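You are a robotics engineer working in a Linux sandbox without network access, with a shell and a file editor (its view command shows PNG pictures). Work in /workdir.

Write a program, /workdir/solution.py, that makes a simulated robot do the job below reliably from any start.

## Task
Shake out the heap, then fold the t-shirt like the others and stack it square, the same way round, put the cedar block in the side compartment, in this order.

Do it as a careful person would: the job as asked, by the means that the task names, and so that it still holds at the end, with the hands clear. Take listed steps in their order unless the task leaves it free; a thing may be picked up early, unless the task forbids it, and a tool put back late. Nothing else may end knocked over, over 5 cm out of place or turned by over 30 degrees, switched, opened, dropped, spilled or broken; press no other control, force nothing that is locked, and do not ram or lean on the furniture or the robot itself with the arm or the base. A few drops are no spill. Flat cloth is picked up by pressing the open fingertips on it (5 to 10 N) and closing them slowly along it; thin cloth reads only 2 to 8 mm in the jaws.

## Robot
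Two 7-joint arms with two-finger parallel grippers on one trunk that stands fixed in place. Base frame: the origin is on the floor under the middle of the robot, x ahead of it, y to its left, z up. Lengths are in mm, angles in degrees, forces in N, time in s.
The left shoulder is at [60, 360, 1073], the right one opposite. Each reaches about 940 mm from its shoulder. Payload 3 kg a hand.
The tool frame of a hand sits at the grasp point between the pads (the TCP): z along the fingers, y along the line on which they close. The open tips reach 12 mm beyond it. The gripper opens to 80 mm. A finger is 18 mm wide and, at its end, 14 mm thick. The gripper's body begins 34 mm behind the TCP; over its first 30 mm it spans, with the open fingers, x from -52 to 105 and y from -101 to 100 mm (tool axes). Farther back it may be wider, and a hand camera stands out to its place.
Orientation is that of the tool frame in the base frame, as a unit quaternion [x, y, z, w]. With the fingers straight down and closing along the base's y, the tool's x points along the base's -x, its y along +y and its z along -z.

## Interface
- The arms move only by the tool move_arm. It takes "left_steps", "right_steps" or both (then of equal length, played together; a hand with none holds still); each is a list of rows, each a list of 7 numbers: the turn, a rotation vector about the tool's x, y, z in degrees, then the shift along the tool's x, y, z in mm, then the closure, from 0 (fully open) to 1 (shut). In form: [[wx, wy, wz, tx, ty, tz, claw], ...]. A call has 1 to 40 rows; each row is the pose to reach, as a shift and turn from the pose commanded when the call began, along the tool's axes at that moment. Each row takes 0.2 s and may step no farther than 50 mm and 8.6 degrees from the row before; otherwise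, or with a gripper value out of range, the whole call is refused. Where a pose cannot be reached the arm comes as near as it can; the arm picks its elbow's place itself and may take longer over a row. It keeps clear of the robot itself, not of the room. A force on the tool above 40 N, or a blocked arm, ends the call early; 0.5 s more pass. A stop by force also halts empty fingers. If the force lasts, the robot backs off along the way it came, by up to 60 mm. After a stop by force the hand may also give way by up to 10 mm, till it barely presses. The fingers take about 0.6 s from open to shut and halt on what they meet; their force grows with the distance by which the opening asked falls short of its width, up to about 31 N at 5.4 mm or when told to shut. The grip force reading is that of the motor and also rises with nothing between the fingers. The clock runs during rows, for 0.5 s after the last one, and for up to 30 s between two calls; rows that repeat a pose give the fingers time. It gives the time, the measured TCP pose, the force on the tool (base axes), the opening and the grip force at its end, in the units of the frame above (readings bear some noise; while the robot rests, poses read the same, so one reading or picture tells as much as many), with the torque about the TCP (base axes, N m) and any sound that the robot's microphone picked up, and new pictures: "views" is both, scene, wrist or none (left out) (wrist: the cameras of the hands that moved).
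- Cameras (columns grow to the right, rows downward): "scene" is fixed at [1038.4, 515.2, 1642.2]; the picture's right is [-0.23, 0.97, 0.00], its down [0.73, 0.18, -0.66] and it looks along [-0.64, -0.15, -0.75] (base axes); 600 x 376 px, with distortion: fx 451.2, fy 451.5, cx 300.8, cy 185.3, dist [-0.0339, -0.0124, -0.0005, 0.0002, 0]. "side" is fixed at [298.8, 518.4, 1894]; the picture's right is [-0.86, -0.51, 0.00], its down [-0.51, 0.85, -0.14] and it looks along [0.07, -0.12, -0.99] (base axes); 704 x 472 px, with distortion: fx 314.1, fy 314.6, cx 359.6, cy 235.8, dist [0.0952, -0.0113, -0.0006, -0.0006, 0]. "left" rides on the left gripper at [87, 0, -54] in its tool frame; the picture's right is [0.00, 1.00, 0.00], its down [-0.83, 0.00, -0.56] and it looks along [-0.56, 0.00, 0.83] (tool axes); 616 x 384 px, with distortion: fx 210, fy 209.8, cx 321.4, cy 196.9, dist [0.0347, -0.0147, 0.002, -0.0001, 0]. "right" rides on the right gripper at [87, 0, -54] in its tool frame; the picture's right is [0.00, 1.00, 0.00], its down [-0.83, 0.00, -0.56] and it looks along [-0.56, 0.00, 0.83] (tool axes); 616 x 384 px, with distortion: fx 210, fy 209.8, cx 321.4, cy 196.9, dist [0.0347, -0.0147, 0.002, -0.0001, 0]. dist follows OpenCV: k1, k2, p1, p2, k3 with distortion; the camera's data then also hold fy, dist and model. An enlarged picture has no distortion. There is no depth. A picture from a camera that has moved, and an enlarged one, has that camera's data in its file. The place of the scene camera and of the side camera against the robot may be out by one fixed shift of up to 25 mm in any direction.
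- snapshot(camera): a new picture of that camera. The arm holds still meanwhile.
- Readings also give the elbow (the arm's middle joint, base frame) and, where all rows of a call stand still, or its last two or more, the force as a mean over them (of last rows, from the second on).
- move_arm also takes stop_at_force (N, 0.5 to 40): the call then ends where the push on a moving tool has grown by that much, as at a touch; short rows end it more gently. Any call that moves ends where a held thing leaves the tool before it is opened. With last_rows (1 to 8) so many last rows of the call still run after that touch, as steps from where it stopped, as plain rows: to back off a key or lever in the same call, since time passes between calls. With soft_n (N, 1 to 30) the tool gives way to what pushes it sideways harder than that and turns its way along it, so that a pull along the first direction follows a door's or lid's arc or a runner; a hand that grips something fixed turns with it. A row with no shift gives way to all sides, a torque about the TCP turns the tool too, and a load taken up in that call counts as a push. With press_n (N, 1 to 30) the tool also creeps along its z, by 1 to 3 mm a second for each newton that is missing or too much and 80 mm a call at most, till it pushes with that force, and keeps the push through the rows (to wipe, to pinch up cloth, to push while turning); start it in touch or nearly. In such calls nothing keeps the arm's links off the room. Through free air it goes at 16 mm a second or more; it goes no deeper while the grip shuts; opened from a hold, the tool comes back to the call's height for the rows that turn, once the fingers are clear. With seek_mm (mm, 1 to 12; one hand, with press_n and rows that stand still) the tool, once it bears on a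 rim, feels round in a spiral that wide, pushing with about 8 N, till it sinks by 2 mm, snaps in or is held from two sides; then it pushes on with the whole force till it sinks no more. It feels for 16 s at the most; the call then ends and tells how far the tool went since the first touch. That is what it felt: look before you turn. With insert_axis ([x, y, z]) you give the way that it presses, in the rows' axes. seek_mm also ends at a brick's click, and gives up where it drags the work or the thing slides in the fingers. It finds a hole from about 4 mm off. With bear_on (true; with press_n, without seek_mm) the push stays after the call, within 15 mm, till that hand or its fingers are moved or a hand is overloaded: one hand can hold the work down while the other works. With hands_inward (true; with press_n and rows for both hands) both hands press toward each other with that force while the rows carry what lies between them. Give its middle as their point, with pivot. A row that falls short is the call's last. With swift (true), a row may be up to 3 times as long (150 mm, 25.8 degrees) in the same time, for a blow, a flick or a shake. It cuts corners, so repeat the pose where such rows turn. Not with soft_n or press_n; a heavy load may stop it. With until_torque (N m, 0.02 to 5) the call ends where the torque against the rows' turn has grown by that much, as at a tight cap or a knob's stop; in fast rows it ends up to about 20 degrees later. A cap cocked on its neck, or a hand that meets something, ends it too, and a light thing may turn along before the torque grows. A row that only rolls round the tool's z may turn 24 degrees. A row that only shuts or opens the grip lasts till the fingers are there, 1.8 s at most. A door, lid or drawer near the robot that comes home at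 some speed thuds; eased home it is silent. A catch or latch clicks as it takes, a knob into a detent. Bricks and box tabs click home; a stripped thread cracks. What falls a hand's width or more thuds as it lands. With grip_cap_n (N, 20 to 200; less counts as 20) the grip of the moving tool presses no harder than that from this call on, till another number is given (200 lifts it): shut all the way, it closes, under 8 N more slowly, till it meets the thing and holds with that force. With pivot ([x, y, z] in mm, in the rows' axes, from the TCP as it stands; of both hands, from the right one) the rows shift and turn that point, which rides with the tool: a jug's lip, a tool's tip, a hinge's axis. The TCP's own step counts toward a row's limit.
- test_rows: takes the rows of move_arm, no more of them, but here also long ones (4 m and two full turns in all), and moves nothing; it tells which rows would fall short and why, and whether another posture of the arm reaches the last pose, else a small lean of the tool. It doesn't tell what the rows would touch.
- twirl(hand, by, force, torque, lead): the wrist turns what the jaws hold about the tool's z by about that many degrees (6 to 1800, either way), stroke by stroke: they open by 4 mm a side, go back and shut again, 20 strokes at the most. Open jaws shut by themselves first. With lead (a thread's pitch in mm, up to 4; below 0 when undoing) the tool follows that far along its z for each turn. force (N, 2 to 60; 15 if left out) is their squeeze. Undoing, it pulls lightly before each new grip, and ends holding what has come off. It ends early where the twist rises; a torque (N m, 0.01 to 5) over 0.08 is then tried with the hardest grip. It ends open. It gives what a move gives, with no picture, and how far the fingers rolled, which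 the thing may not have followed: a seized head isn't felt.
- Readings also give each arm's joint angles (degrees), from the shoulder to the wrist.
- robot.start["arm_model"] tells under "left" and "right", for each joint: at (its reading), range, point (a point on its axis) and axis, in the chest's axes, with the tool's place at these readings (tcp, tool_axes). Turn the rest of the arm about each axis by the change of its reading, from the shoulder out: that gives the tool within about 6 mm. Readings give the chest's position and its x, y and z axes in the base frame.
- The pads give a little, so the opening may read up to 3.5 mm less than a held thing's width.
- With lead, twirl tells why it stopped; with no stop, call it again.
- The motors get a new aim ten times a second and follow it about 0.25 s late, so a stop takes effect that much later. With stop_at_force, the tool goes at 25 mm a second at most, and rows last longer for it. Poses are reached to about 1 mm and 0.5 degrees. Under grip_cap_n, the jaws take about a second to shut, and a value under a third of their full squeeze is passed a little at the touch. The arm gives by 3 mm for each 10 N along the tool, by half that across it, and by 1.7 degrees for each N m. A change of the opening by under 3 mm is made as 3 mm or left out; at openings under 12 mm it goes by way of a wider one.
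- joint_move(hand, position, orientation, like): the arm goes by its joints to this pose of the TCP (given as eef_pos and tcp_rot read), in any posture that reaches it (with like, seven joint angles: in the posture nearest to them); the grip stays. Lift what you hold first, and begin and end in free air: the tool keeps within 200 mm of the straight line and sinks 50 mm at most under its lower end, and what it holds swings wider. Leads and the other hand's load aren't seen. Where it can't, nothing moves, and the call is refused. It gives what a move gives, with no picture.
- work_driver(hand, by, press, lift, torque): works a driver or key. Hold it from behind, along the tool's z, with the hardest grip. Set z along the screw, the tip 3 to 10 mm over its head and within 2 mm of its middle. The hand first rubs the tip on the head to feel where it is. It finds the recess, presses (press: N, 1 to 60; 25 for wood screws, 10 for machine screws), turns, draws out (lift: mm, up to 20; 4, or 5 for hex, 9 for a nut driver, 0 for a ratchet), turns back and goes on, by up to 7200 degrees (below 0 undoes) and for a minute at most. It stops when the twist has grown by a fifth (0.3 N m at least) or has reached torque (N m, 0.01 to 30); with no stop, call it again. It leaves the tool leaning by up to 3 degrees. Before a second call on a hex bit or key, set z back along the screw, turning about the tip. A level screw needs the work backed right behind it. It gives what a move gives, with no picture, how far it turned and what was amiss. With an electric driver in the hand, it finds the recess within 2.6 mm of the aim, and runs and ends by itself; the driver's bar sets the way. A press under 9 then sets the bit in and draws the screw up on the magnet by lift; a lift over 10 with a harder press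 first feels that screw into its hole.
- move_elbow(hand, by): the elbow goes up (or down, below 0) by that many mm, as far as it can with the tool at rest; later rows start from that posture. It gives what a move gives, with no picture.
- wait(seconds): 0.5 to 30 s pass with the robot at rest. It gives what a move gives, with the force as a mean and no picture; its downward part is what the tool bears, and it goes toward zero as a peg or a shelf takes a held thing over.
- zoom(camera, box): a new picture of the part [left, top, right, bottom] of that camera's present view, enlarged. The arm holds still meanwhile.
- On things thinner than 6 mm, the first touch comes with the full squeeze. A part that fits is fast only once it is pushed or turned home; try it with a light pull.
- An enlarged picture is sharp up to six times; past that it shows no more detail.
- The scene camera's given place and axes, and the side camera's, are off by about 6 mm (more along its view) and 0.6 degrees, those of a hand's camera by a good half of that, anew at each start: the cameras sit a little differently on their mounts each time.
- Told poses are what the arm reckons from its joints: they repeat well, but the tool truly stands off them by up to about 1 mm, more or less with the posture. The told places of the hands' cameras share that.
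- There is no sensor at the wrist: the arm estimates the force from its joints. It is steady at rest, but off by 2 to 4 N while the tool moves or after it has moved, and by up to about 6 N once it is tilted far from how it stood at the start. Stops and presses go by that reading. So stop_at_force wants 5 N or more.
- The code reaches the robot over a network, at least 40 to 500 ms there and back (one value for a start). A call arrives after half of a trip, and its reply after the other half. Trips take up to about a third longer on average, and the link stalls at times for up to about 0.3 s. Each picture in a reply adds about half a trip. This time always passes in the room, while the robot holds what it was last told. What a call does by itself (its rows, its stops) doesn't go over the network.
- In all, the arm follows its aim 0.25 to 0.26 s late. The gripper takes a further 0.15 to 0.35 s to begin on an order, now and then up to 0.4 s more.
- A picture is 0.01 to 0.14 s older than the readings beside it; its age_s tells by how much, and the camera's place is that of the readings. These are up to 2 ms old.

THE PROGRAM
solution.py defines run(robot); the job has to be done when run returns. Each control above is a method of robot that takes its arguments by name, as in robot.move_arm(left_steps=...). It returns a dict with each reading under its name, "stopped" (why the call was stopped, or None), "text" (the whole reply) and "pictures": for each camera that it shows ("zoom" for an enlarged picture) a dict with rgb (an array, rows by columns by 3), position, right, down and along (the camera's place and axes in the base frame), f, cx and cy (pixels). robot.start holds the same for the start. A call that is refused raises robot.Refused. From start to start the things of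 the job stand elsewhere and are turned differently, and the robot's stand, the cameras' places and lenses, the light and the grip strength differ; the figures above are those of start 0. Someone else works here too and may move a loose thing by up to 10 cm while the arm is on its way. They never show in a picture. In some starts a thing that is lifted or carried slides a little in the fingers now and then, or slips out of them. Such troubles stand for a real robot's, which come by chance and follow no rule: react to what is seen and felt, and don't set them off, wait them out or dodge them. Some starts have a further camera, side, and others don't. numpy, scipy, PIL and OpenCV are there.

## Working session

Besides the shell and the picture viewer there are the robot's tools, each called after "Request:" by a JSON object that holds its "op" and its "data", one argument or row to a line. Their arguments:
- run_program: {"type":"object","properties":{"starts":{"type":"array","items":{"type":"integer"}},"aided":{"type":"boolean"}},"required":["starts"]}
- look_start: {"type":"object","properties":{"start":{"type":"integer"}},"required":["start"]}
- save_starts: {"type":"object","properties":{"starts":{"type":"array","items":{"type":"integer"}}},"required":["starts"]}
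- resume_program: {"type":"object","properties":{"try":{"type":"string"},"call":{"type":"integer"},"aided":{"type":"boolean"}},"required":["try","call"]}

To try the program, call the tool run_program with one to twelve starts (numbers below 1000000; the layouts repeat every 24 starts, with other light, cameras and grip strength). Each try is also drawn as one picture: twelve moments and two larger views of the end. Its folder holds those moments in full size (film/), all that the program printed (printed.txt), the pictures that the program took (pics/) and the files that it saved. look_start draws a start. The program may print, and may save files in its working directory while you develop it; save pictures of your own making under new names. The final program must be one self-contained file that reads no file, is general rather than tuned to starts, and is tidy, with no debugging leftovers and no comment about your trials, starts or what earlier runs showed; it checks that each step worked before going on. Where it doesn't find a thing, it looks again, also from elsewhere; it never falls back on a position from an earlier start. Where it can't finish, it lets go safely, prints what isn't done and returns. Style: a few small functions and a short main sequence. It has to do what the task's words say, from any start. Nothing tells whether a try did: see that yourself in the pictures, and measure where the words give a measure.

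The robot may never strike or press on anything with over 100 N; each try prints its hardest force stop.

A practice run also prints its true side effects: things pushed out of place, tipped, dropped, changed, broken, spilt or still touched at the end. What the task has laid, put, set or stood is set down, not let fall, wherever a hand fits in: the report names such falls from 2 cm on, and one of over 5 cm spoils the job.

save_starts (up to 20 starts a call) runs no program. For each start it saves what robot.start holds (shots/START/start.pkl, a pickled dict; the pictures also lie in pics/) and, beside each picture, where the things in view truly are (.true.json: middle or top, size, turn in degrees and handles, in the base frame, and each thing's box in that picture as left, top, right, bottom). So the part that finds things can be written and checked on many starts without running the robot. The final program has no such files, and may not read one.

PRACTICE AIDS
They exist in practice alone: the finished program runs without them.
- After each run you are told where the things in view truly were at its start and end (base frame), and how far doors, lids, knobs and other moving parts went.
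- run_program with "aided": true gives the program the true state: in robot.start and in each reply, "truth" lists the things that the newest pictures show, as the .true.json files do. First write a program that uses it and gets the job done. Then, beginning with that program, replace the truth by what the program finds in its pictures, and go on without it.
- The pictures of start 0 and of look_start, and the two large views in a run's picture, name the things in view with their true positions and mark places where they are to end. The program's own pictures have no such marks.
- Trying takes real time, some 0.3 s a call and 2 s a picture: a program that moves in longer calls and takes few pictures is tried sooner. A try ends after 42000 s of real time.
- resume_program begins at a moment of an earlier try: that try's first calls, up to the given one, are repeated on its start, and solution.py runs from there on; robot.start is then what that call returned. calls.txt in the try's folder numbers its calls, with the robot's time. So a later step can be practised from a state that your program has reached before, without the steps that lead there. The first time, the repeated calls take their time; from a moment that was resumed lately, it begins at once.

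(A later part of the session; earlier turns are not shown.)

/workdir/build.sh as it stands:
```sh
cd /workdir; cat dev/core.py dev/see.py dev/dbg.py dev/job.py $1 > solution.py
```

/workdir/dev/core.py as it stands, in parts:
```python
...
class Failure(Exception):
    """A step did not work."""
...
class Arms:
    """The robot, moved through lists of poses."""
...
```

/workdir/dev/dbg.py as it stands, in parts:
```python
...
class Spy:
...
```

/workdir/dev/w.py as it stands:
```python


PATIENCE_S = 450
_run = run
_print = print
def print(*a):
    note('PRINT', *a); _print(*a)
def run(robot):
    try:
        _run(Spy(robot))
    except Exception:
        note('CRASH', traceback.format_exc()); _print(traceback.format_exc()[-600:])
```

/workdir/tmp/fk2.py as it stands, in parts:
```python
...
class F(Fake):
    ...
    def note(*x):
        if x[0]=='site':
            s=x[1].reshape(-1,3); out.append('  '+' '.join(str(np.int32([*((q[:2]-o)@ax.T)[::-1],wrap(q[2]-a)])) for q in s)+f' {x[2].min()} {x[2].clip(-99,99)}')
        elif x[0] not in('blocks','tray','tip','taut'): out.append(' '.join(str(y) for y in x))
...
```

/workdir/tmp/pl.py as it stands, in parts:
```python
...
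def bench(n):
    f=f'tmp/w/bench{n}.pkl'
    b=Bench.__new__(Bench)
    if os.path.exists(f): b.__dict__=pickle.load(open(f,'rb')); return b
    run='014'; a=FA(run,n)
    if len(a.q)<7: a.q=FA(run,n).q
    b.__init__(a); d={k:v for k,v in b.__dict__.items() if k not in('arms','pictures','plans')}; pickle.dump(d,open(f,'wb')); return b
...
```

```bash
cd /workdir; sh build.sh dev/w.py; cat tmp/fk2.py | head -80; timeout 550 python3 tmp/fk2.py 97 101 104 96 2>&1 | tail -40
```

```text
import sys,os; sys.path[:0]=['/workdir','/workdir/tmp']
os.chdir('/workdir/tmp/w')
from fake import *
import glob,traceback,time
import solution as S
from solution import *
from builtins import print
from o1 import frame
def pic(n,k): return list(pickle.load(open(sorted(glob.glob(f'/workdir/runs/014_start{n}/{k:03d}_*.pkl'))[0],'rb'))['pictures'].values())[0]
class F(Fake):
    def __init__(s,n):
        st=pickle.load(open(f'/workdir/shots/{n%24}/start.pkl','rb')); Fake.__init__(s,st,None); s.q=[pic(n,k) for k in(1,2,4,5,7,8,10,11,12)]; s.worst=[0,999,0,0]; s.big=False; s.arms=None
    def nxt(s): return s.q.pop(0) if len(s.q)>1 else s.q[0]
    def snapshot(s,camera): return dict(pictures={camera:s.nxt()})
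    def zoom(s,camera,box): return dict(pictures={'zoom':s.nxt()})
    def move_arm(s,**k):
        r=Fake.move_arm(s,**k); r['stopped']=None
        if s.big:
            for h in HANDS:
                if s.st[h+'_opening']<5: s.st[h+'_opening']=r[h+'_opening']=70
        if len(s.q)==1:
          A=s.arms; old=A.reply; A.reply=r
          s.worst=[max(s.worst[0],*[span(h,A[h]) for h in HANDS]),min(s.worst[1],norm(A['left'][:3]-A['right'][:3])),min(s.worst[2],*[r[h+'_joint angles'][6] for h in HANDS]),max(s.worst[3],*[r[h+'_joint angles'][6] for h in HANDS])]; A.reply=old
          if V: print('   ',*[np.int32(A2) for A2 in (Arms.__getitem__(type('x',(),dict(reply=r,claw=A.claw)),h) for h in HANDS)])
        return r
V=os.environ.get('V')
out=[]
real={k:getattr(S,k) for k in('find_tray','find_pile','carry','Cloth','lay_down','take_edge','fold_sides','fold_onto_pile','stow_block','Arms','Spy','Bench')}
def shape(site,poly):
    c=real['Cloth'].__new__(real['Cloth']); P=places(site,poly); o=P.min(0)-10
    m=cv2.fillPoly(np.zeros((600,600),np.uint8),[np.int32((P-o)/1.5)],1)
    e=cv2.findContours(m,cv2.RETR_EXTERNAL,cv2.CHAIN_APPROX_NONE)[0][0][:,0]
    c.points=np.argwhere(m)[:,::-1]*1.5+o; c.outline=e*1.5+o; return c
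sym=lambda p:p+[(a,-b) for a,b in p[::-1]]
FLAT=sym([(190,0),(210,52),(160,220),(70,220),(50,150),(-205,150)]); STRIP=sym([(195,0),(215,52),(200,90),(-200,90)]); PACK=sym([(90,0),(112,52),(100,92),(-112,92)])
for n in map(int,sys.argv[1:]):
    out.clear(); t0=time.time(); st={}
    for k,v in real.items(): setattr(S,k,v)
    k,o,a,ax=frame(n); R=F(n)
    def note(*x):
        if x[0]=='site':
            s=x[1].reshape(-1,3); out.append('  '+' '.join(str(np.int32([*((q[:2]-o)@ax.T)[::-1],wrap(q[2]-a)])) for q in s)+f' {x[2].min()} {x[2].clip(-99,99)}')
        elif x[0] not in('blocks','tray','tip','taut'): out.append(' '.join(str(y) for y in x))
    S.note=note; S.Spy=lambda r:r
    def arms_(r): R.arms=real['Arms'](r); return R.arms
    S.Arms=arms_
    def bench_(arms,nearer):
        b=st['b']=real['Bench'](arms,nearer); S.find_tray=lambda p,near,ang: near; S.find_pile=lambda p,t: b.pile(t); return b
    S.Bench=bench_
    def take_edge(bench,hand,site,lane=200):
        bench.look(site,200,8,hand); p=place(site,25); o_=azimuth(hand,p); pinch(bench.arms,{hand:gripping(hand,above(p,24),o_+90,o_)})
    S.take_edge=take_edge
    def carry(arms,stops,across,gap,*a,**k):
        if 'stop_at_force' in k: gap={510:int(os.environ.get('TAUT',500)),430:385}.get(gap,gap-25)
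        real['carry'](arms,stops,across,gap,*a,**k)
    S.carry=carry
    def lay(arms,site,hang,low):
        real['lay_down'](arms,site,hang,low)
        if low<50: st['shape']=(np.array([*place(site,170),site[2]-90]),FLAT)
    S.lay_down=lay
    def fs(b,ends,strip): real['fold_sides'](b,ends,strip); st['shape']=(strip,STRIP)
    def fp(b,fold,pile):
        real['fold_onto_pile'](b,fold,pile); st['shape']=(pile,PACK)
    def sb(b): R.big=True; out.append(f'route {block_route(b)}'); real['stow_block'](b)
    S.fold_sides=fs; S.fold_onto_pile=fp; S.stow_block=sb
    S.find_flat_shirt=lambda p,near:(.8,st['shape'][0]); S.front_band=lambda *a:.05
    S.Cloth=lambda p,c,s: shape(*st['shape']) if 'shape' in st else shape(np.array([*st['b'].shirt,0]),sym([(105,105),(-105,105)]))
    S.find_block0=None; S.locate_block=lambda b,h,H,yaw=None:(b.arms.go(h,viewing(h,above(b.block,22),H,yaw)),b.block)[1]
    try: S.run(R)
    except Exception: out.append(traceback.format_exc()[-700:])
    print(n,k,'sim',round(R.t),'cpu',round(time.time()-t0),'worst',np.int32(R.worst)); print('\n'.join(out))
  [118 351 171] 19 [46 33 99 24 55 99 74 99 19]
flat 0.8 [733.4 192.9  81.8]
neck [763.1 399.5  81.8] [851.6 -32.5] 218 [-205.8   69.1] [83.6]
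strip [671.6  88.6  15.4] neck [226.   -0.2] 0 [[-89, -89, -89, -89, -89, -89, -89], [89, 89, 89, 89, 89, 89, 89]]
  [ 343   72 -122] -5 [ 7 99 99 99 15  8 80 99 99 -5 49]
stack [-113.8  -93.8] [112.1  91.7] [225.9 185.5] misfit 3 bulge 2 [[-92, -92, -92, -92, -92], [90, 90, 90, 90, 90]]
collar -1
route ('left', array([744.4, 509.9, 371. ]), 5)
104 B sim 223 cpu 15 worst [ 704  114 -129   90]
bench [622.2 867.8 269. ] [612.5 898.5 360. ] [ 553.  -136.3] [460. 191. 170.]
  [-491  122   68] [ 132   91 -118] -20 [ -1  29  99  99  99 -18  99  99 -20  19  99  99  99  99  94  99  99  99  22  38]
  [-282  146  -94] 44 [99 82 99 44 90 53 99 99]
run-up 0 0 0
  [-366  124  -93] 63 [99 68 99 63 76 99 99 99]
run-up 40 150 11
  [251  86 -33] 44 [99 58 54 44 99 99 99]
  [118 348 170] 21 [99 34 99 21 60 99 88 38 22]
flat 0.8 [580.9 447.   80.2]
neck [616.5 653.4  80.2] [693.  218.4] 219 [-206.    69.8] [85.]
strip [ 517.5 -202.7   68.5] neck [226.   -0.4] 0 [[-89, -89, -89, -89, -89, -89, -89], [89, 89, 89, 89, 89, 89, 88]]
  [ 142   75 -112] 29 [29 99 99 99 99 45 99 99 95 29 44]
stack [-113.3  -93.9] [111.5  92.1] [224.9 186. ] misfit 4 bulge 2 [[-92, -92, -92, -92, -92], [89, 89, 90, 90, 90]]
collar -1
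route ('left', array([560.2, 752.8, 359. ]), 5)
96 I sim 224 cpu 15 worst [ 705  114 -126   95]
bench [ 82.2 875.3 320.5] [ 54.5 887.6 412.4] [780.9 123.6] [509. 282.  40.]
  [-314   39   -5] [ 154  151 -152] -20 [  0 -20  38  88  99  99  22  99  99  24  99  99  99  99  99  21  23  23  13  34]
  [-222   84  -94] -19 [ 99 -19   3   0  32 -14  99]
run-up 0 0 0
  [-336  116 -114] 56 [59 67 83 67 56 69 99 99]
run-up 0 100 10
  [239 267 -62] 38 [99 38 70 40 99 98 99]
  [ -4 354 124] -15 [ 99 -11  51   0  26  99  99 -15 -10]
flat 0.8 [ 452.1  570.2 -275.3]
neck [ 471.8  778.7 -275.1] [582.  351.2] 185 [-205.2   35.7] [41.6]
strip [647.6 105.   44.7] neck [226.    0.1] 0 [[-90, -90, -89, -89, -90, -90, -89], [88, 89, 89, 89, 88, 89, 89]]
  [ 148  151 -153] 16 [20 99 99 99 99 99 19 25 25 16 34]
stack [-113.4  -93.9] [111.9  91.3] [225.3 185.2] misfit 4 bulge 2 [[-92, -92, -92, -92, -92], [89, 89, 89, 89, 89]]
collar 0
route ('left', array([133.5, 755.3, 410.5]), 5)
```

```bash
cd /workdir; for f in core see job; do cp dev/$f.py dev/${f}_023.py; done
cat > dev/w23.py <<'EOF'


PATIENCE_S = 900
STOP_S = 480
_run = run
_print = print
_inspect_stack = inspect_stack
class Halt(BaseException):
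    pass
def inspect_stack(bench, pile):
    _inspect_stack(bench, pile)
    note('STACK OK', bench.arms.reply['time'])
    _print('STACK OK', bench.arms.reply['time'])
    if bench.arms.reply['time'] < 330:
        raise Failure('forced')
_call = Arms.call
def call(self, control, **arguments):
    if self.reply['time'] > STOP_S:
        raise Halt()
    return _call(self, control, **arguments)
Arms.call = call
def print(*a):
    note('PRINT', *a); _print(*a)
def run(robot):
    try:
        _run(Spy(robot))
    except Halt:
        note('HALT')
    except Exception:
        note('CRASH', traceback.format_exc()); _print(traceback.format_exc()[-600:])
EOF
sh build.sh dev/w23.py; python3 -c "import solution; print('ok')"; rm -f log.txt
```

```text
ok
```

Request:
{"op": "run_program", "data": {
  "starts": [192,193,194,195,196,197,200,203,204,205,206,207],
  "aided": true
}}

```text
start 192: the program ran to its end; ended at 480 s after 189 calls; force stops 0; side effects: child tee is still touched; picture: runs/023_start192/film.png
truly, at the start (base frame, mm): yellow t-shirt middle [767.0, 113.0, 806.0], its own corners (two of the hem, then the upper outer ends) [[751.0, 103.0, 781.0], [817.0, 93.0, 781.0], [859.0, 88.0, 785.0], [668.0, 107.0, 781.0]], the middle of its top edge [857.0, 41.0, 781.0], 24% lying open; cedar block middle [512.0, 281.0, 791.0], turned -50.0 degrees; side compartment top [172.0, 808.0, 785.0], turned -39.0 degrees; battery middle [658.0, 530.0, 805.0], turned -3.0 degrees; battery middle [689.0, 499.0, 805.0], turned -154.0 degrees; checked napkin middle [638.0, 330.0, 803.0], its own corners [[724.0, 372.0, 807.0], [702.0, 295.0, 796.0], [684.0, 267.0, 794.0], [559.0, 309.0, 780.0]], 25% lying open; rechargeable battery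 middle [700.0, 573.0, 805.0], turned -26.0 degrees; rechargeable battery middle [732.0, 541.0, 805.0], turned -135.0 degrees; battery middle [764.0, 509.0, 805.0], turned -112.0 degrees; photo slide middle [877.0, 255.0, 781.0], turned -46.0 degrees; photo slide middle [923.0, 209.0, 781.0], turned -39.0 degrees
truly, at the end (base frame, mm): yellow t-shirt middle [838.0, 87.0, 796.0], its own corners (two of the hem, then the upper outer ends) [[683.0, 136.0, 791.0], [634.0, 119.0, 780.0], [804.0, 132.0, 781.0], [913.0, 86.0, 794.0]], the middle of its top edge [981.0, 45.0, 804.0], 31% lying open; cedar block middle [512.0, 281.0, 791.0], turned -50.0 degrees; side compartment top [172.0, 808.0, 785.0], turned -39.0 degrees; checked napkin middle [639.0, 331.0, 803.0], its own corners [[723.0, 375.0, 814.0], [706.0, 297.0, 796.0], [684.0, 267.0, 787.0], [559.0, 309.0, 780.0]], 25% lying open; sorting table right drawer middle [826.0, 180.0, 683.0], slid to 0.0 (shut 0.0, open 288.0); photo slide middle [877.0, 255.0, 781.0], turned -46.0 degrees; photo slide middle [923.0, 209.0, 781.0], turned -39.0 degrees; photo slide middle [969.0, 163.0, 781.0], turned -45.0 degrees; coin saucer middle [834.0, 396.0, 789.0], turned 135.0 degrees; folded t-shirt middle [58.0, 894.0, 816.0], turned -38.0 degrees; folded t-shirt middle [57.0, 902.0, 795.0], turned -41.0 degrees; linen tray middle [84.0, 880.0, 791.0], turned -39.0 degrees; battery middle [689.0, 499.0, 805.0], turned -154.0 degrees; blunt pencil middle [1043.0, 124.0, 783.0], turned -45.0 degrees; battery middle [764.0, 509.0, 805.0], turned -112.0 degrees; battery middle [658.0, 530.0, 805.0], turned -3.0 degrees
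truly, parts that move: sorting table right drawer slides from 0 (shut) to 288 (open) mm: 0 at the start, 0 to 0 on the way, 0 at the end; viewer switch turns from 0 (shut) to 60 (open) degrees: 0 at the start, 0 to 0 on the way, 0 at the end; viewer contact arm turns from 0 (shut) to 100 (open) degrees: 100 at the start, 100 to 100 on the way, 100 at the end; shavings drawer slides from 0 (shut) to 45 (open) mm: 0 at the start, 0 to 0 on the way, 0 at the end; number wheel turns from 0 (shut) to 270 (open) degrees: 0 at the start, 0 to 0 on the way, 0 at the end; sorting table middle drawer slides from 0 (shut) to 288 (open) mm: 0 at the start, 0 to 0 on the way, 0 at the end; hole punch lever turns from 0 (shut) to 40 (open) degrees: -0 at the start, -0 to -0 on the way, -0 at the end; coin counter switch slides from 0 (shut) to 25 (open) mm: 0 at the start, 0 to 0 on the way, 0 at the end
Beginning the shirt again: the shirt does not lie flat.
Beginning the shirt again: both hem corners came up together.
Beginning the shirt again: the shirt does not lie flat.

start 193: the program ran to its end; ended at 438 s after 188 calls; force stops 0; side effects: none; picture: runs/023_start193/film.png
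truly, at the start (base frame, mm): yellow t-shirt middle [552.0, -377.0, 806.0], its own corners (two of the hem, then the upper outer ends) [[535.0, -369.0, 781.0], [564.0, -429.0, 781.0], [584.0, -467.0, 785.0], [492.0, -299.0, 781.0]], the middle of its top edge [544.0, -492.0, 781.0], 24% lying open; cedar block middle [477.0, -95.0, 791.0], turned -85.0 degrees; side compartment top [649.0, 459.0, 785.0], turned -78.0 degrees; checked napkin middle [585.0, -168.0, 803.0], its own corners [[675.0, -199.0, 807.0], [604.0, -238.0, 796.0], [573.0, -245.0, 794.0], [514.0, -127.0, 780.0]], 25% lying open; photo slide middle [700.0, -390.0, 781.0], turned -91.0 degrees; photo slide middle [700.0, -455.0, 781.0], turned -84.0 degrees; battery middle [740.0, -40.0, 805.0], turned -48.0 degrees; photo slide middle [700.0, -520.0, 781.0], turned -90.0 degrees; battery middle [740.0, -85.0, 805.0], turned 161.0 degrees; viewer switch middle [800.0, -512.0, 816.0], turned to 0.0 degrees (shut 0.0, open 60.0); rechargeable battery middle [800.0, -40.0, 805.0], turned -71.0 degrees; coin saucer middle [770.0, -260.0, 789.0], turned 90.0 degrees; blunt pencil middle [725.0, -600.0, 783.0], turned -90.0 degrees; rechargeable battery middle [800.0, -85.0, 805.0], turned -180.0 degrees; viewer contact arm middle [894.0, -495.0, 903.0], turned to 100.0 degrees (shut 0.0, open 100.0); slide viewer middle [843.0, -463.0, 827.0], turned -79.0 degrees
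truly, at the end (base frame, mm): yellow t-shirt middle [599.0, 602.0, 845.0], its own corners (two of the hem, then the upper outer ends) [[658.0, 647.0, 834.0], [666.0, 581.0, 828.0], [635.0, 637.0, 842.0], [687.0, 585.0, 841.0]], the middle of its top edge [706.0, 621.0, 828.0], 26% lying open; cedar block middle [590.0, 441.0, 796.0], turned -77.0 degrees; side compartment top [648.0, 460.0, 785.0], turned -77.0 degrees; folded t-shirt middle [612.0, 598.0, 816.0], turned -76.0 degrees; folded t-shirt middle [616.0, 605.0, 795.0], turned -79.0 degrees; linen tray middle [623.0, 570.0, 791.0], turned -77.0 degrees; viewer contact arm middle [894.0, -495.0, 903.0], turned to 100.0 degrees (shut 0.0, open 100.0); photo slide middle [700.0, -390.0, 781.0], turned -91.0 degrees; viewer switch middle [800.0, -512.0, 816.0], turned to 0.0 degrees (shut 0.0, open 60.0); photo slide middle [700.0, -455.0, 781.0], turned -84.0 degrees; slide viewer middle [843.0, -463.0, 827.0], turned -79.0 degrees; photo slide middle [700.0, -520.0, 781.0], turned -90.0 degrees; coin saucer middle [770.0, -260.0, 789.0], turned 90.0 degrees
truly, parts that move: viewer switch turns from 0 (shut) to 60 (open) degrees: 0 at the start, 0 to 0 on the way, 0 at the end; viewer contact arm turns from 0 (shut) to 100 (open) degrees: 100 at the start, 100 to 100 on the way, 100 at the end; repeat switch slides from 0 (shut) to 30 (open) mm: 0 at the start, 0 to 0 on the way, 0 at the end; shavings drawer slides from 0 (shut) to 45 (open) mm: 0 at the start, 0 to 0 on the way, 0 at the end; sharpener crank turns from 0 (shut) to 360 (open) degrees: 0 at the start, 0 to 0 on the way, 0 at the end; desk stapler lever turns from 0 (shut) to 36 (open) degrees: -0 at the start, -0 to -0 on the way, -0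 at the end; staple hatch turns from 0 (shut) to 100 (open) degrees: -0 at the start, -0 to -0 on the way, -0 at the end; number wheel turns from 0 (shut) to 270 (open) degrees: 0 at the start, 0 to 0 on the way, 0 at the end
Beginning the shirt again: the hem does not lie flat.
STACK OK 380.2

start 194: the program ran to its end; ended at 483 s after 182 calls; force stops 0; side effects: child tee is still touched; picture: runs/023_start194/film.png
truly, at the start (base frame, mm): yellow t-shirt middle [734.0, -437.0, 806.0], its own corners (two of the hem, then the upper outer ends) [[717.0, -430.0, 781.0], [747.0, -489.0, 781.0], [766.0, -527.0, 785.0], [673.0, -360.0, 781.0]], the middle of its top edge [726.0, -552.0, 781.0], 24% lying open; cedar block middle [667.0, -100.0, 791.0], turned -70.0 degrees; side compartment top [799.0, 507.0, 785.0], turned -97.0 degrees; checked napkin middle [785.0, -168.0, 803.0], its own corners [[875.0, -199.0, 807.0], [804.0, -238.0, 796.0], [773.0, -245.0, 794.0], [714.0, -127.0, 780.0]], 25% lying open
truly, at the end (base frame, mm): yellow t-shirt middle [694.0, 204.0, 1095.0], its own corners (two of the hem, then the upper outer ends) [[647.0, -5.0, 1136.0], [671.0, -16.0, 1012.0], [717.0, 300.0, 893.0], [684.0, 324.0, 1055.0]], the middle of its top edge [711.0, 383.0, 1132.0], 16% lying open; cedar block middle [667.0, -100.0, 791.0], turned -70.0 degrees; side compartment top [799.0, 514.0, 785.0], turned -98.0 degrees
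truly, parts that move: viewer switch turns from 0 (shut) to 60 (open) degrees: 0 at the start, 0 to 0 on the way, 0 at the end; viewer contact arm turns from 0 (shut) to 100 (open) degrees: 100 at the start, 100 to 100 on the way, 100 at the end; shavings drawer slides from 0 (shut) to 45 (open) mm: 0 at the start, 0 to 0 on the way, 0 at the end; sharpener crank turns from 0 (shut) to 360 (open) degrees: 0 at the start, 0 to 0 on the way, 0 at the end; number wheel turns from 0 (shut) to 270 (open) degrees: 0 at the start, 0 to 0 on the way, 0 at the end; repeat switch slides from 0 (shut) to 30 (open) mm: 0 at the start, 0 to 0 on the way, 0 at the end; adding machine plus key slides from 0 (shut) to 4 (open) mm: -0 at the start, -0 to -0 on the way, -0 at the end; adding machine three key slides from 0 (shut) to 4 (open) mm: -0 at the start, -0 to -0 on the way, -0 at the end
STACK OK 288.0
Beginning the shirt again: forced.

start 195: the program ran to its end; ended at 481 s after 204 calls; force stops 0; side effects: linen tray was pushed out of place; linen tray is still touched; picture: runs/023_start195/film.png
truly, at the start (base frame, mm): yellow t-shirt middle [762.0, 104.0, 806.0], its own corners (two of the hem, then the upper outer ends) [[745.0, 96.0, 781.0], [809.0, 78.0, 781.0], [849.0, 66.0, 785.0], [664.0, 112.0, 781.0]], the middle of its top edge [841.0, 20.0, 781.0], 24% lying open; cedar block middle [480.0, 340.0, 791.0], turned -51.0 degrees; side compartment top [187.0, 825.0, 785.0], turned -40.0 degrees; checked napkin middle [603.0, 366.0, 803.0], its own corners [[689.0, 407.0, 807.0], [666.0, 330.0, 796.0], [649.0, 302.0, 794.0], [524.0, 344.0, 780.0]], 25% lying open; battery middle [622.0, 566.0, 805.0], turned -3.0 degrees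; battery middle [654.0, 534.0, 805.0], turned -154.0 degrees
truly, at the end (base frame, mm): yellow t-shirt middle [635.0, 160.0, 750.0], its own corners (two of the hem, then the upper outer ends) [[603.0, 118.0, 604.0], [626.0, 73.0, 574.0], [633.0, 209.0, 781.0], [752.0, 171.0, 787.0]], the middle of its top edge [746.0, 269.0, 785.0], 28% lying open; cedar block middle [480.0, 340.0, 791.0], turned -51.0 degrees; side compartment top [314.0, 426.0, 785.0], turned -101.0 degrees; linen tray middle [337.0, 537.0, 791.0], turned -101.0 degrees; folded t-shirt middle [337.0, 566.0, 816.0], turned -100.0 degrees; folded t-shirt middle [344.0, 571.0, 796.0], turned -103.0 degrees; sorting table middle drawer middle [432.0, 574.0, 683.0], slid to 0.0 (shut 0.0, open 288.0); checked napkin middle [606.0, 365.0, 802.0], its own corners [[688.0, 408.0, 808.0], [671.0, 331.0, 795.0], [660.0, 305.0, 822.0], [524.0, 343.0, 780.0]], 26% lying open; battery middle [622.0, 566.0, 805.0], turned -3.0 degrees; battery middle [654.0, 534.0, 805.0], turned -154.0 degrees; rechargeable battery middle [665.0, 608.0, 805.0], turned -26.0 degrees; rechargeable battery middle [697.0, 576.0, 805.0], turned -135.0 degrees; battery middle [728.0, 544.0, 805.0], turned -112.0 degrees
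truly, parts that move: sorting table right drawer slides from 0 (shut) to 288 (open) mm: 0 at the start, 0 to 0 on the way, 0 at the end; viewer switch turns from 0 (shut) to 60 (open) degrees: 0 at the start, 0 to 0 on the way, 0 at the end; viewer contact arm turns from 0 (shut) to 100 (open) degrees: 100 at the start, 100 to 100 on the way, 100 at the end; shavings drawer slides from 0 (shut) to 45 (open) mm: 0 at the start, 0 to 0 on the way, 0 at the end; repeat switch slides from 0 (shut) to 30 (open) mm: 0 at the start, 0 to 0 on the way, 0 at the end; desk stapler lever turns from 0 (shut) to 36 (open) degrees: -0 at the start, -0 to -0 on the way, -0 at the end; staple hatch turns from 0 (shut) to 100 (open) degrees: -0 at the start, -0 to -0 on the way, -0 at the end; number wheel turns from 0 (shut) to 270 (open) degrees: 0 at the start, 0 to 0 on the way, 0 at the end
Beginning the shirt again: the fingers caught no cloth.

start 196: the program ran to its end; ended at 488 s after 182 calls; force stops 0; side effects: child tee is still touched; picture: runs/023_start196/film.png
truly, at the start (base frame, mm): yellow t-shirt middle [658.0, -478.0, 806.0], its own corners (two of the hem, then the upper outer ends) [[640.0, -472.0, 781.0], [677.0, -528.0, 781.0], [700.0, -563.0, 785.0], [589.0, -408.0, 781.0]], the middle of its top edge [664.0, -593.0, 781.0], 24% lying open; cedar block middle [607.0, -148.0, 791.0], turned -85.0 degrees; side compartment top [812.0, 462.0, 785.0], turned -76.0 degrees; checked napkin middle [735.0, -218.0, 803.0], its own corners [[825.0, -249.0, 807.0], [754.0, -288.0, 796.0], [723.0, -295.0, 794.0], [664.0, -177.0, 780.0]], 25% lying open
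truly, at the end (base frame, mm): yellow t-shirt middle [727.0, 179.0, 787.0], its own corners (two of the hem, then the upper outer ends) [[579.0, -23.0, 782.0], [561.0, 177.0, 782.0], [763.0, 360.0, 783.0], [843.0, 30.0, 781.0]], the middle of its top edge [899.0, 240.0, 793.0], 72% lying open; cedar block middle [607.0, -148.0, 791.0], turned -85.0 degrees; side compartment top [810.0, 467.0, 785.0], turned -75.0 degrees; linen tray middle [781.0, 576.0, 791.0], turned -75.0 degrees; folded t-shirt middle [769.0, 602.0, 816.0], turned -74.0 degrees; folded t-shirt middle [772.0, 611.0, 795.0], turned -77.0 degrees; checked napkin middle [735.0, -218.0, 803.0], its own corners [[825.0, -249.0, 807.0], [755.0, -288.0, 796.0], [723.0, -295.0, 793.0], [664.0, -177.0, 780.0]], 25% lying open; photo slide middle [850.0, -440.0, 781.0], turned -91.0 degrees; battery middle [890.0, -90.0, 805.0], turned -48.0 degrees
truly, parts that move: viewer switch turns from 0 (shut) to 60 (open) degrees: 0 at the start, 0 to 0 on the way, 0 at the end; shavings drawer slides from 0 (shut) to 45 (open) mm: 0 at the start, 0 to 0 on the way, 0 at the end; sharpener crank turns from 0 (shut) to 360 (open) degrees: 0 at the start, 0 to 0 on the way, 0 at the end; viewer contact arm turns from 0 (shut) to 100 (open) degrees: 100 at the start, 100 to 100 on the way, 100 at the end; desk stapler lever turns from 0 (shut) to 36 (open) degrees: -0 at the start, -0 to -0 on the way, -0 at the end; number wheel turns from 0 (shut) to 270 (open) degrees: 0 at the start, 0 to 0 on the way, 0 at the end; repeat switch slides from 0 (shut) to 30 (open) mm: 0 at the start, 0 to 0 on the way, 0 at the end; adding machine plus key slides from 0 (shut) to 4 (open) mm: -0 at the start, -0 to -0 on the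 way, -0 at the end
STACK OK 301.0
Beginning the shirt again: forced.
Beginning the shirt again: the shirt lies the wrong way round.

start 197: the program ran to its end; ended at 480 s after 206 calls; force stops 0; side effects: linen tray is still touched; picture: runs/023_start197/film.png
truly, at the start (base frame, mm): yellow t-shirt middle [692.0, -383.0, 806.0], its own corners (two of the hem, then the upper outer ends) [[675.0, -374.0, 781.0], [702.0, -435.0, 781.0], [719.0, -474.0, 785.0], [636.0, -302.0, 781.0]], the middle of its top edge [678.0, -497.0, 781.0], 24% lying open; cedar block middle [615.0, -51.0, 791.0], turned -93.0 degrees; side compartment top [801.0, 523.0, 785.0], turned -79.0 degrees; checked napkin middle [735.0, -117.0, 803.0], its own corners [[825.0, -149.0, 808.0], [754.0, -188.0, 796.0], [723.0, -195.0, 795.0], [665.0, -76.0, 780.0]], 25% lying open
truly, at the end (base frame, mm): yellow t-shirt middle [681.0, 98.0, 779.0], its own corners (two of the hem, then the upper outer ends) [[550.0, 88.0, 685.0], [554.0, -15.0, 711.0], [730.0, 192.0, 781.0], [806.0, 70.0, 792.0]], the middle of its top edge [858.0, 147.0, 782.0], 40% lying open; cedar block middle [615.0, -51.0, 791.0], turned -93.0 degrees; side compartment top [800.0, 532.0, 785.0], turned -79.0 degrees; linen tray middle [778.0, 643.0, 791.0], turned -79.0 degrees; folded t-shirt middle [768.0, 669.0, 816.0], turned -77.0 degrees; folded t-shirt middle [771.0, 677.0, 795.0], turned -80.0 degrees; photo slide middle [850.0, -405.0, 781.0], turned -84.0 degrees; repeat switch middle [1096.0, 826.0, 842.0], slid to 0.0 (shut 0.0, open 30.0); photo slide middle [850.0, -340.0, 781.0], turned -91.0 degrees; photo slide middle [850.0, -470.0, 781.0], turned -90.0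 degrees
truly, parts that move: viewer switch turns from 0 (shut) to 60 (open) degrees: 0 at the start, 0 to 0 on the way, 0 at the end; viewer contact arm turns from 0 (shut) to 100 (open) degrees: 100 at the start, 100 to 100 on the way, 100 at the end; shavings drawer slides from 0 (shut) to 45 (open) mm: 0 at the start, 0 to 0 on the way, 0 at the end; sharpener crank turns from 0 (shut) to 360 (open) degrees: 0 at the start, 0 to 0 on the way, 0 at the end; number wheel turns from 0 (shut) to 270 (open) degrees: 0 at the start, 0 to 0 on the way, 0 at the end; desk stapler lever turns from 0 (shut) to 36 (open) degrees: -0 at the start, -0 to -0 on the way, -0 at the end; repeat switch slides from 0 (shut) to 30 (open) mm: 0 at the start, 0 to 0 on the way, 0 at the end; adding machine plus key slides from 0 (shut) to 4 (open) mm: -0 at the start, -0 to -0 on the way, -0 at the end
STACK OK 260.0
Beginning the shirt again: forced.

start 200: the program ran to its end; ended at 488 s after 190 calls; force stops 0; side effects: child tee is still touched; picture: runs/023_start200/film.png
truly, at the start (base frame, mm): yellow t-shirt middle [555.0, -140.0, 806.0], its own corners (two of the hem, then the upper outer ends) [[538.0, -132.0, 781.0], [570.0, -191.0, 781.0], [590.0, -228.0, 785.0], [492.0, -64.0, 781.0]], the middle of its top edge [552.0, -255.0, 781.0], 24% lying open; cedar block middle [466.0, 190.0, 791.0], turned -98.0 degrees; side compartment top [625.0, 755.0, 785.0], turned -91.0 degrees; photo slide middle [700.0, -90.0, 781.0], turned -91.0 degrees; photo slide middle [700.0, -155.0, 781.0], turned -84.0 degrees; photo slide middle [700.0, -220.0, 781.0], turned -90.0 degrees; viewer switch middle [800.0, -212.0, 816.0], turned to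 0.0 degrees (shut 0.0, open 60.0); viewer contact arm middle [894.0, -195.0, 903.0], turned to 100.0 degrees (shut 0.0, open 100.0); slide viewer middle [843.0, -163.0, 827.0], turned -79.0 degrees; coin saucer middle [770.0, 40.0, 789.0], turned 90.0 degrees; blunt pencil middle [725.0, -300.0, 783.0], turned -90.0 degrees; checked napkin middle [585.0, 132.0, 803.0], its own corners [[675.0, 101.0, 807.0], [604.0, 62.0, 796.0], [573.0, 55.0, 794.0], [514.0, 173.0, 780.0]], 25% lying open; blunt pencil middle [725.0, -326.0, 783.0], turned -87.0 degrees; blunt pencil middle [725.0, -352.0, 783.0], turned -84.0 degrees; battery middle [800.0, 170.0, 805.0], turned -157.0 degrees; battery middle [740.0, 215.0, 805.0], turned 161.0 degrees
truly, at the end (base frame, mm): yellow t-shirt middle [505.0, -231.0, 797.0], its own corners (two of the hem, then the upper outer ends) [[537.0, -32.0, 781.0], [550.0, -192.0, 782.0], [512.0, -313.0, 790.0], [530.0, -110.0, 808.0]], the middle of its top edge [567.0, -346.0, 797.0], 29% lying open; cedar block middle [466.0, 190.0, 791.0], turned -98.0 degrees; side compartment top [625.0, 759.0, 785.0], turned -91.0 degrees; checked napkin middle [587.0, 127.0, 800.0], its own corners [[686.0, 112.0, 808.0], [616.0, 57.0, 782.0], [597.0, 40.0, 784.0], [514.0, 174.0, 780.0]], 28% lying open; photo slide middle [700.0, -90.0, 781.0], turned -91.0 degrees; photo slide middle [700.0, -155.0, 781.0], turned -84.0 degrees; coin saucer middle [770.0, 40.0, 789.0], turned 90.0 degrees; photo slide middle [700.0, -220.0, 781.0], turned -90.0 degrees; battery middle [740.0, 215.0, 805.0], turned 161.0 degrees; viewer switch middle [800.0, -212.0, 816.0], turned to 0.0 degrees (shut 0.0, open 60.0); blunt pencil middle [725.0, -300.0, 783.0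], turned -90.0 degrees; battery middle [800.0, 170.0, 805.0], turned -157.0 degrees; slide viewer middle [843.0, -163.0, 827.0], turned -79.0 degrees; blunt pencil middle [725.0, -326.0, 783.0], turned -87.0 degrees; folded t-shirt middle [624.0, 900.0, 816.0], turned -90.0 degrees; battery middle [740.0, 260.0, 805.0], turned -48.0 degrees
truly, parts that move: viewer switch turns from 0 (shut) to 60 (open) degrees: 0 at the start, 0 to 0 on the way, 0 at the end; viewer contact arm turns from 0 (shut) to 100 (open) degrees: 100 at the start, 100 to 100 on the way, 100 at the end; sharpener crank turns from 0 (shut) to 360 (open) degrees: 0 at the start, 0 to 0 on the way, 0 at the end; shavings drawer slides from 0 (shut) to 45 (open) mm: 0 at the start, 0 to 0 on the way, 0 at the end; desk stapler lever turns from 0 (shut) to 36 (open) degrees: -0 at the start, -0 to -0 on the way, -0 at the end; repeat switch slides from 0 (shut) to 30 (open) mm: 0 at the start, 0 to 0 on the way, 0 at the end; adding machine plus key slides from 0 (shut) to 4 (open) mm: -0 at the start, -0 to -0 on the way, -0 at the end; adding machine three key slides from 0 (shut) to 4 (open) mm: -0 at the start, -0 to -0 on the way, -0 at the end
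STACK OK 282.0
Beginning the shirt again: forced.
Beginning the shirt again: the hem does not lie flat.

start 203: the program ran to its end; ended at 481 s after 203 calls; force stops 0; side effects: child tee is still touched; picture: runs/023_start203/film.png
truly, at the start (base frame, mm): yellow t-shirt middle [637.0, -725.0, 806.0], its own corners (two of the hem, then the upper outer ends) [[620.0, -716.0, 781.0], [647.0, -777.0, 781.0], [664.0, -816.0, 785.0], [581.0, -644.0, 781.0]], the middle of its top edge [623.0, -839.0, 781.0], 24% lying open; cedar block middle [565.0, -395.0, 791.0], turned -82.0 degrees; side compartment top [701.0, 216.0, 785.0], turned -84.0 degrees
truly, at the end (base frame, mm): yellow t-shirt middle [764.0, -137.0, 799.0], its own corners (two of the hem, then the upper outer ends) [[855.0, 106.0, 788.0], [687.0, -81.0, 802.0], [740.0, -354.0, 889.0], [687.0, 22.0, 781.0]], the middle of its top edge [651.0, -227.0, 782.0], 49% lying open; cedar block middle [565.0, -395.0, 791.0], turned -82.0 degrees; side compartment top [701.0, 216.0, 785.0], turned -84.0 degrees; battery middle [840.0, -340.0, 805.0], turned -48.0 degrees; battery middle [840.0, -385.0, 805.0], turned 161.0 degrees; checked napkin middle [685.0, -467.0, 803.0], its own corners [[775.0, -499.0, 807.0], [705.0, -538.0, 796.0], [673.0, -545.0, 794.0], [614.0, -427.0, 780.0]], 25% lying open; rechargeable battery middle [900.0, -340.0, 805.0], turned -71.0 degrees; rechargeable battery middle [900.0, -385.0, 805.0], turned -180.0 degrees; battery middle [900.0, -430.0, 805.0], turned -157.0 degrees; coin saucer middle [870.0, -560.0, 789.0], turned 90.0 degrees; linen tray middle [689.0, 329.0, 791.0], turned -84.0 degrees; folded t-shirt middle [681.0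, 357.0, 816.0], turned -83.0 degrees; folded t-shirt middle [686.0, 364.0, 795.0], turned -86.0 degrees; coin middle [1009.0, -452.0, 781.0], turned -109.0 degrees; coin middle [1009.0, -485.0, 781.0], turned -64.0 degrees; coin middle [1009.0, -518.0, 781.0], turned 58.0 degrees
truly, parts that move: viewer switch turns from 0 (shut) to 60 (open) degrees: 0 at the start, 0 to 0 on the way, 0 at the end; number wheel turns from 0 (shut) to 270 (open) degrees: 0 at the start, 0 to 0 on the way, 0 at the end; repeat switch slides from 0 (shut) to 30 (open) mm: 0 at the start, 0 to 0 on the way, 0 at the end; adding machine plus key slides from 0 (shut) to 4 (open) mm: -0 at the start, -0 to -0 on the way, -0 at the end
Beginning the shirt again: the collar does not show.
Beginning the shirt again: the shirt does not lie flat.
Beginning the shirt again: the collar does not show.

start 204: the program ran to its end; ended at 483 s after 182 calls; force stops 0; side effects: child tee is still touched; picture: runs/023_start204/film.png
truly, at the start (base frame, mm): yellow t-shirt middle [623.0, -699.0, 806.0], its own corners (two of the hem, then the upper outer ends) [[604.0, -695.0, 781.0], [646.0, -747.0, 781.0], [673.0, -779.0, 785.0], [547.0, -636.0, 781.0]], the middle of its top edge [640.0, -813.0, 781.0], 24% lying open; cedar block middle [574.0, -395.0, 791.0], turned -92.0 degrees; side compartment top [701.0, 222.0, 785.0], turned -86.0 degrees; checked napkin middle [685.0, -467.0, 803.0], its own corners [[775.0, -499.0, 807.0], [705.0, -538.0, 796.0], [673.0, -545.0, 794.0], [614.0, -427.0, 780.0]], 25% lying open
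truly, at the end (base frame, mm): yellow t-shirt middle [594.0, -169.0, 792.0], its own corners (two of the hem, then the upper outer ends) [[588.0, 47.0, 794.0], [560.0, -12.0, 782.0], [667.0, -313.0, 782.0], [672.0, -137.0, 794.0]], the middle of its top edge [626.0, -241.0, 792.0], 33% lying open; cedar block middle [574.0, -395.0, 791.0], turned -92.0 degrees; side compartment top [701.0, 222.0, 785.0], turned -86.0 degrees; checked napkin middle [685.0, -467.0, 803.0], its own corners [[775.0, -499.0, 807.0], [705.0, -538.0, 796.0], [673.0, -545.0, 794.0], [614.0, -427.0, 780.0]], 25% lying open; battery middle [840.0, -340.0, 805.0], turned -48.0 degrees; battery middle [840.0, -385.0, 805.0], turned 161.0 degrees; rechargeable battery middle [900.0, -340.0, 805.0], turned -71.0 degrees; rechargeable battery middle [900.0, -385.0, 805.0], turned -180.0 degrees; battery middle [900.0, -430.0, 805.0], turned -157.0 degrees; coin saucer middle [870.0, -560.0, 789.0], turned 90.0 degrees; coin middle [1009.0, -452.0, 781.0], turned -109.0 degrees
truly, parts that move: viewer switch turns from 0 (shut) to 60 (open) degrees: 0 at the start, 0 to 0 on the way, 0 at the end; repeat switch slides from 0 (shut) to 30 (open) mm: 0 at the start, 0 to 0 on the way, 0 at the end; adding machine plus key slides from 0 (shut) to 4 (open) mm: -0 at the start, -0 to -0 on the way, -0 at the end; desk stapler lever turns from 0 (shut) to 36 (open) degrees: -0 at the start, -0 to -0 on the way, -0 at the end
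Beginning the shirt again: the shirt does not lie flat.
Beginning the shirt again: the shirt lies the wrong way round.
Beginning the shirt again: the shirt does not lie flat.

start 205: the program ran to its end; ended at 483 s after 202 calls; force stops 0; side effects: child tee is still touched; picture: runs/023_start205/film.png
truly, at the start (base frame, mm): yellow t-shirt middle [542.0, -75.0, 806.0], its own corners (two of the hem, then the upper outer ends) [[524.0, -67.0, 781.0], [555.0, -126.0, 781.0], [575.0, -164.0, 785.0], [480.0, 3.0, 781.0]], the middle of its top edge [536.0, -189.0, 781.0], 24% lying open; cedar block middle [461.0, 201.0, 791.0], turned -98.0 degrees; side compartment top [598.0, 818.0, 785.0], turned -106.0 degrees; photo slide middle [700.0, -90.0, 781.0], turned -91.0 degrees; photo slide middle [700.0, -155.0, 781.0], turned -84.0 degrees; coin saucer middle [770.0, 40.0, 789.0], turned 90.0 degrees; viewer contact arm middle [894.0, -195.0, 903.0], turned to 100.0 degrees (shut 0.0, open 100.0); checked napkin middle [585.0, 132.0, 803.0], its own corners [[675.0, 101.0, 807.0], [604.0, 62.0, 796.0], [573.0, 55.0, 794.0], [514.0, 173.0, 780.0]], 25% lying open; slide viewer middle [843.0, -163.0, 827.0], turned -79.0 degrees; viewer switch middle [800.0, -212.0, 816.0], turned to 0.0 degrees (shut 0.0, open 60.0); photo slide middle [700.0, -220.0, 781.0], turned -90.0 degrees; battery middle [800.0, 170.0, 805.0], turned -157.0 degrees; battery middle [740.0, 215.0, 805.0], turned 161.0 degrees; blunt pencil middle [725.0, -300.0, 783.0], turned -90.0 degrees; rechargeable battery middle [800.0, 215.0, 805.0], turned -180.0 degrees; sorting table right drawer middle [611.0, -107.0, 683.0], slid to 0.0 (shut 0.0, open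 288.0)
truly, at the end (base frame, mm): yellow t-shirt middle [517.0, -209.0, 1122.0], its own corners (two of the hem, then the upper outer ends) [[523.0, -387.0, 1202.0], [511.0, -234.0, 1143.0], [578.0, -78.0, 1029.0], [556.0, -150.0, 1177.0]], the middle of its top edge [485.0, -78.0, 1180.0], 19% lying open; cedar block middle [461.0, 201.0, 791.0], turned -98.0 degrees; side compartment top [601.0, 825.0, 785.0], turned -107.0 degrees
truly, parts that move: viewer contact arm turns from 0 (shut) to 100 (open) degrees: 100 at the start, 100 to 100 on the way, 100 at the end; viewer switch turns from 0 (shut) to 60 (open) degrees: 0 at the start, 0 to 0 on the way, 0 at the end; sorting table right drawer slides from 0 (shut) to 288 (open) mm: 0 at the start, 0 to 0 on the way, 0 at the end; sharpener crank turns from 0 (shut) to 360 (open) degrees: 0 at the start, 0 to 0 on the way, 0 at the end; shavings drawer slides from 0 (shut) to 45 (open) mm: 0 at the start, 0 to 0 on the way, 0 at the end; sorting table left drawer slides from 0 (shut) to 288 (open) mm: 0 at the start, 0 to 0 on the way, 0 at the end; repeat switch slides from 0 (shut) to 30 (open) mm: 0 at the start, 0 to 0 on the way, 0 at the end; adding machine plus key slides from 0 (shut) to 4 (open) mm: -0 at the start, -0 to -0 on the way, -0 at the end
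STACK OK 266.5
Beginning the shirt again: forced.
Beginning the shirt again: the shirt does not lie flat.

start 206: the program ran to its end; ended at 480 s after 213 calls; force stops 0; side effects: child tee is still touched; picture: runs/023_start206/film.png
truly, at the start (base frame, mm): yellow t-shirt middle [620.0, -373.0, 806.0], its own corners (two of the hem, then the upper outer ends) [[602.0, -366.0, 781.0], [636.0, -424.0, 781.0], [658.0, -459.0, 785.0], [553.0, -300.0, 781.0]], the middle of its top edge [621.0, -488.0, 781.0], 24% lying open; cedar block middle [559.0, -112.0, 791.0], turned -80.0 degrees; side compartment top [709.0, 483.0, 785.0], turned -86.0 degrees; checked napkin middle [685.0, -167.0, 803.0], its own corners [[775.0, -199.0, 808.0], [705.0, -238.0, 796.0], [672.0, -245.0, 794.0], [614.0, -126.0, 780.0]], 25% lying open; sorting table middle drawer middle [711.0, 100.0, 683.0], slid to 0.0 (shut 0.0, open 288.0); photo slide middle [800.0, -390.0, 781.0], turned -91.0 degrees; battery middle [840.0, -40.0, 805.0], turned -48.0 degrees; photo slide middle [800.0, -455.0, 781.0], turned -84.0 degrees; sorting table right drawer middle [711.0, -406.0, 683.0], slid to 0.0 (shut 0.0, open 288.0); battery middle [840.0, -85.0, 805.0], turned 161.0 degrees; photo slide middle [800.0, -520.0, 781.0], turned -90.0 degrees
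truly, at the end (base frame, mm): yellow t-shirt middle [674.0, 153.0, 802.0], its own corners (two of the hem, then the upper outer ends) [[636.0, 163.0, 785.0], [559.0, -24.0, 883.0], [493.0, 207.0, 784.0], [843.0, 190.0, 781.0]], the middle of its top edge [726.0, 315.0, 783.0], 49% lying open; cedar block middle [559.0, -112.0, 791.0], turned -80.0 degrees; side compartment top [709.0, 483.0, 785.0], turned -86.0 degrees; checked napkin middle [685.0, -167.0, 803.0], its own corners [[777.0, -198.0, 808.0], [703.0, -238.0, 796.0], [671.0, -245.0, 795.0], [614.0, -126.0, 780.0]], 25% lying open; battery middle [840.0, -40.0, 805.0], turned -48.0 degrees; battery middle [840.0, -85.0, 805.0], turned 161.0 degrees; rechargeable battery middle [900.0, -40.0, 805.0], turned -71.0 degrees; rechargeable battery middle [900.0, -85.0, 805.0], turned -180.0 degrees; battery middle [900.0, -130.0, 805.0], turned -157.0 degrees; coin saucer middle [870.0, -260.0, 789.0], turned 90.0 degrees; linen tray middle [701.0, 595.0, 791.0], turned -86.0 degrees; folded t-shirt middle [694.0, 624.0, 816.0], turned -85.0 degrees
truly, parts that move: sorting table middle drawer slides from 0 (shut) to 288 (open) mm: 0 at the start, 0 to 0 on the way, 0 at the end; sorting table right drawer slides from 0 (shut) to 288 (open) mm: 0 at the start, 0 to 0 on the way, 0 at the end; viewer contact arm turns from 0 (shut) to 100 (open) degrees: 100 at the start, 100 to 100 on the way, 100 at the end; viewer switch turns from 0 (shut) to 60 (open) degrees: 0 at the start, 0 to 0 on the way, 0 at the end; shavings drawer slides from 0 (shut) to 45 (open) mm: 0 at the start, 0 to 0 on the way, 0 at the end; sharpener crank turns from 0 (shut) to 360 (open) degrees: 0 at the start, 0 to 0 on the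 way, 0 at the end; number wheel turns from 0 (shut) to 270 (open) degrees: 0 at the start, 0 to 0 on the way, 0 at the end; desk stapler lever turns from 0 (shut) to 36 (open) degrees: -0 at the start, -0 to -0 on the way, -0 at the end
Beginning the shirt again: the shirt slipped from the fingers.
Beginning the shirt again: the shirt slipped from the fingers.
Beginning the shirt again: both hem corners came up together.
Beginning the shirt again: both hem corners came up together.

start 207: the program ran to its end; ended at 437 s after 195 calls; force stops 0; side effects: none; picture: runs/023_start207/film.png
truly, at the start (base frame, mm): yellow t-shirt middle [616.0, -556.0, 806.0], its own corners (two of the hem, then the upper outer ends) [[598.0, -551.0, 781.0], [636.0, -606.0, 781.0], [660.0, -640.0, 785.0], [545.0, -488.0, 781.0]], the middle of its top edge [625.0, -671.0, 781.0], 24% lying open; cedar block middle [593.0, -198.0, 791.0], turned -95.0 degrees; side compartment top [674.0, 369.0, 785.0], turned -101.0 degrees; checked napkin middle [685.0, -267.0, 803.0], its own corners [[775.0, -299.0, 807.0], [705.0, -338.0, 796.0], [673.0, -345.0, 794.0], [614.0, -227.0, 780.0]], 25% lying open; battery middle [840.0, -140.0, 805.0], turned -48.0 degrees; photo slide middle [800.0, -490.0, 781.0], turned -91.0 degrees; sorting table middle drawer middle [711.0, 0.0, 683.0], slid to 0.0 (shut 0.0, open 288.0); battery middle [840.0, -185.0, 805.0], turned 161.0 degrees; rechargeable battery middle [900.0, -140.0, 805.0], turned -71.0 degrees; photo slide middle [800.0, -555.0, 781.0], turned -84.0 degrees; sorting table right drawer middle [711.0, -506.0, 683.0], slid to 0.0 (shut 0.0, open 288.0); rechargeable battery middle [900.0, -185.0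, 805.0], turned -180.0 degrees
truly, at the end (base frame, mm): yellow t-shirt middle [698.0, 538.0, 845.0], its own corners (two of the hem, then the upper outer ends) [[775.0, 561.0, 837.0], [722.0, 465.0, 836.0], [755.0, 540.0, 835.0], [756.0, 480.0, 844.0]], the middle of its top edge [813.0, 514.0, 828.0], 27% lying open; cedar block middle [626.0, 393.0, 796.0], turned 77.0 degrees; side compartment top [677.0, 378.0, 785.0], turned -102.0 degrees; folded t-shirt middle [701.0, 519.0, 816.0], turned -100.0 degrees; folded t-shirt middle [707.0, 524.0, 795.0], turned -103.0 degrees; linen tray middle [700.0, 489.0, 791.0], turned -102.0 degrees; checked napkin middle [685.0, -267.0, 803.0], its own corners [[775.0, -299.0, 807.0], [705.0, -338.0, 796.0], [673.0, -345.0, 793.0], [614.0, -227.0, 780.0]], 25% lying open; photo slide middle [800.0, -490.0, 781.0], turned -91.0 degrees; coin saucer middle [870.0, -360.0, 789.0], turned 90.0 degrees
truly, parts that move: sorting table middle drawer slides from 0 (shut) to 288 (open) mm: 0 at the start, 0 to 0 on the way, 0 at the end; sorting table right drawer slides from 0 (shut) to 288 (open) mm: 0 at the start, 0 to 0 on the way, 0 at the end; viewer switch turns from 0 (shut) to 60 (open) degrees: 0 at the start, 0 to 0 on the way, 0 at the end; shavings drawer slides from 0 (shut) to 45 (open) mm: 0 at the start, 0 to 0 on the way, 0 at the end; sharpener crank turns from 0 (shut) to 360 (open) degrees: 0 at the start, 0 to 0 on the way, 0 at the end; viewer contact arm turns from 0 (shut) to 100 (open) degrees: 100 at the start, 100 to 100 on the way, 100 at the end; number wheel turns from 0 (shut) to 270 (open) degrees: 0 at the start, 0 to 0 on the way, 0 at the end; desk stapler lever turns from 0 (shut)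 to 36 (open) degrees: -0 at the start, -0 to -0 on the way, -0 at the end
Beginning the shirt again: the hem does not lie flat.
STACK OK 386.4
```

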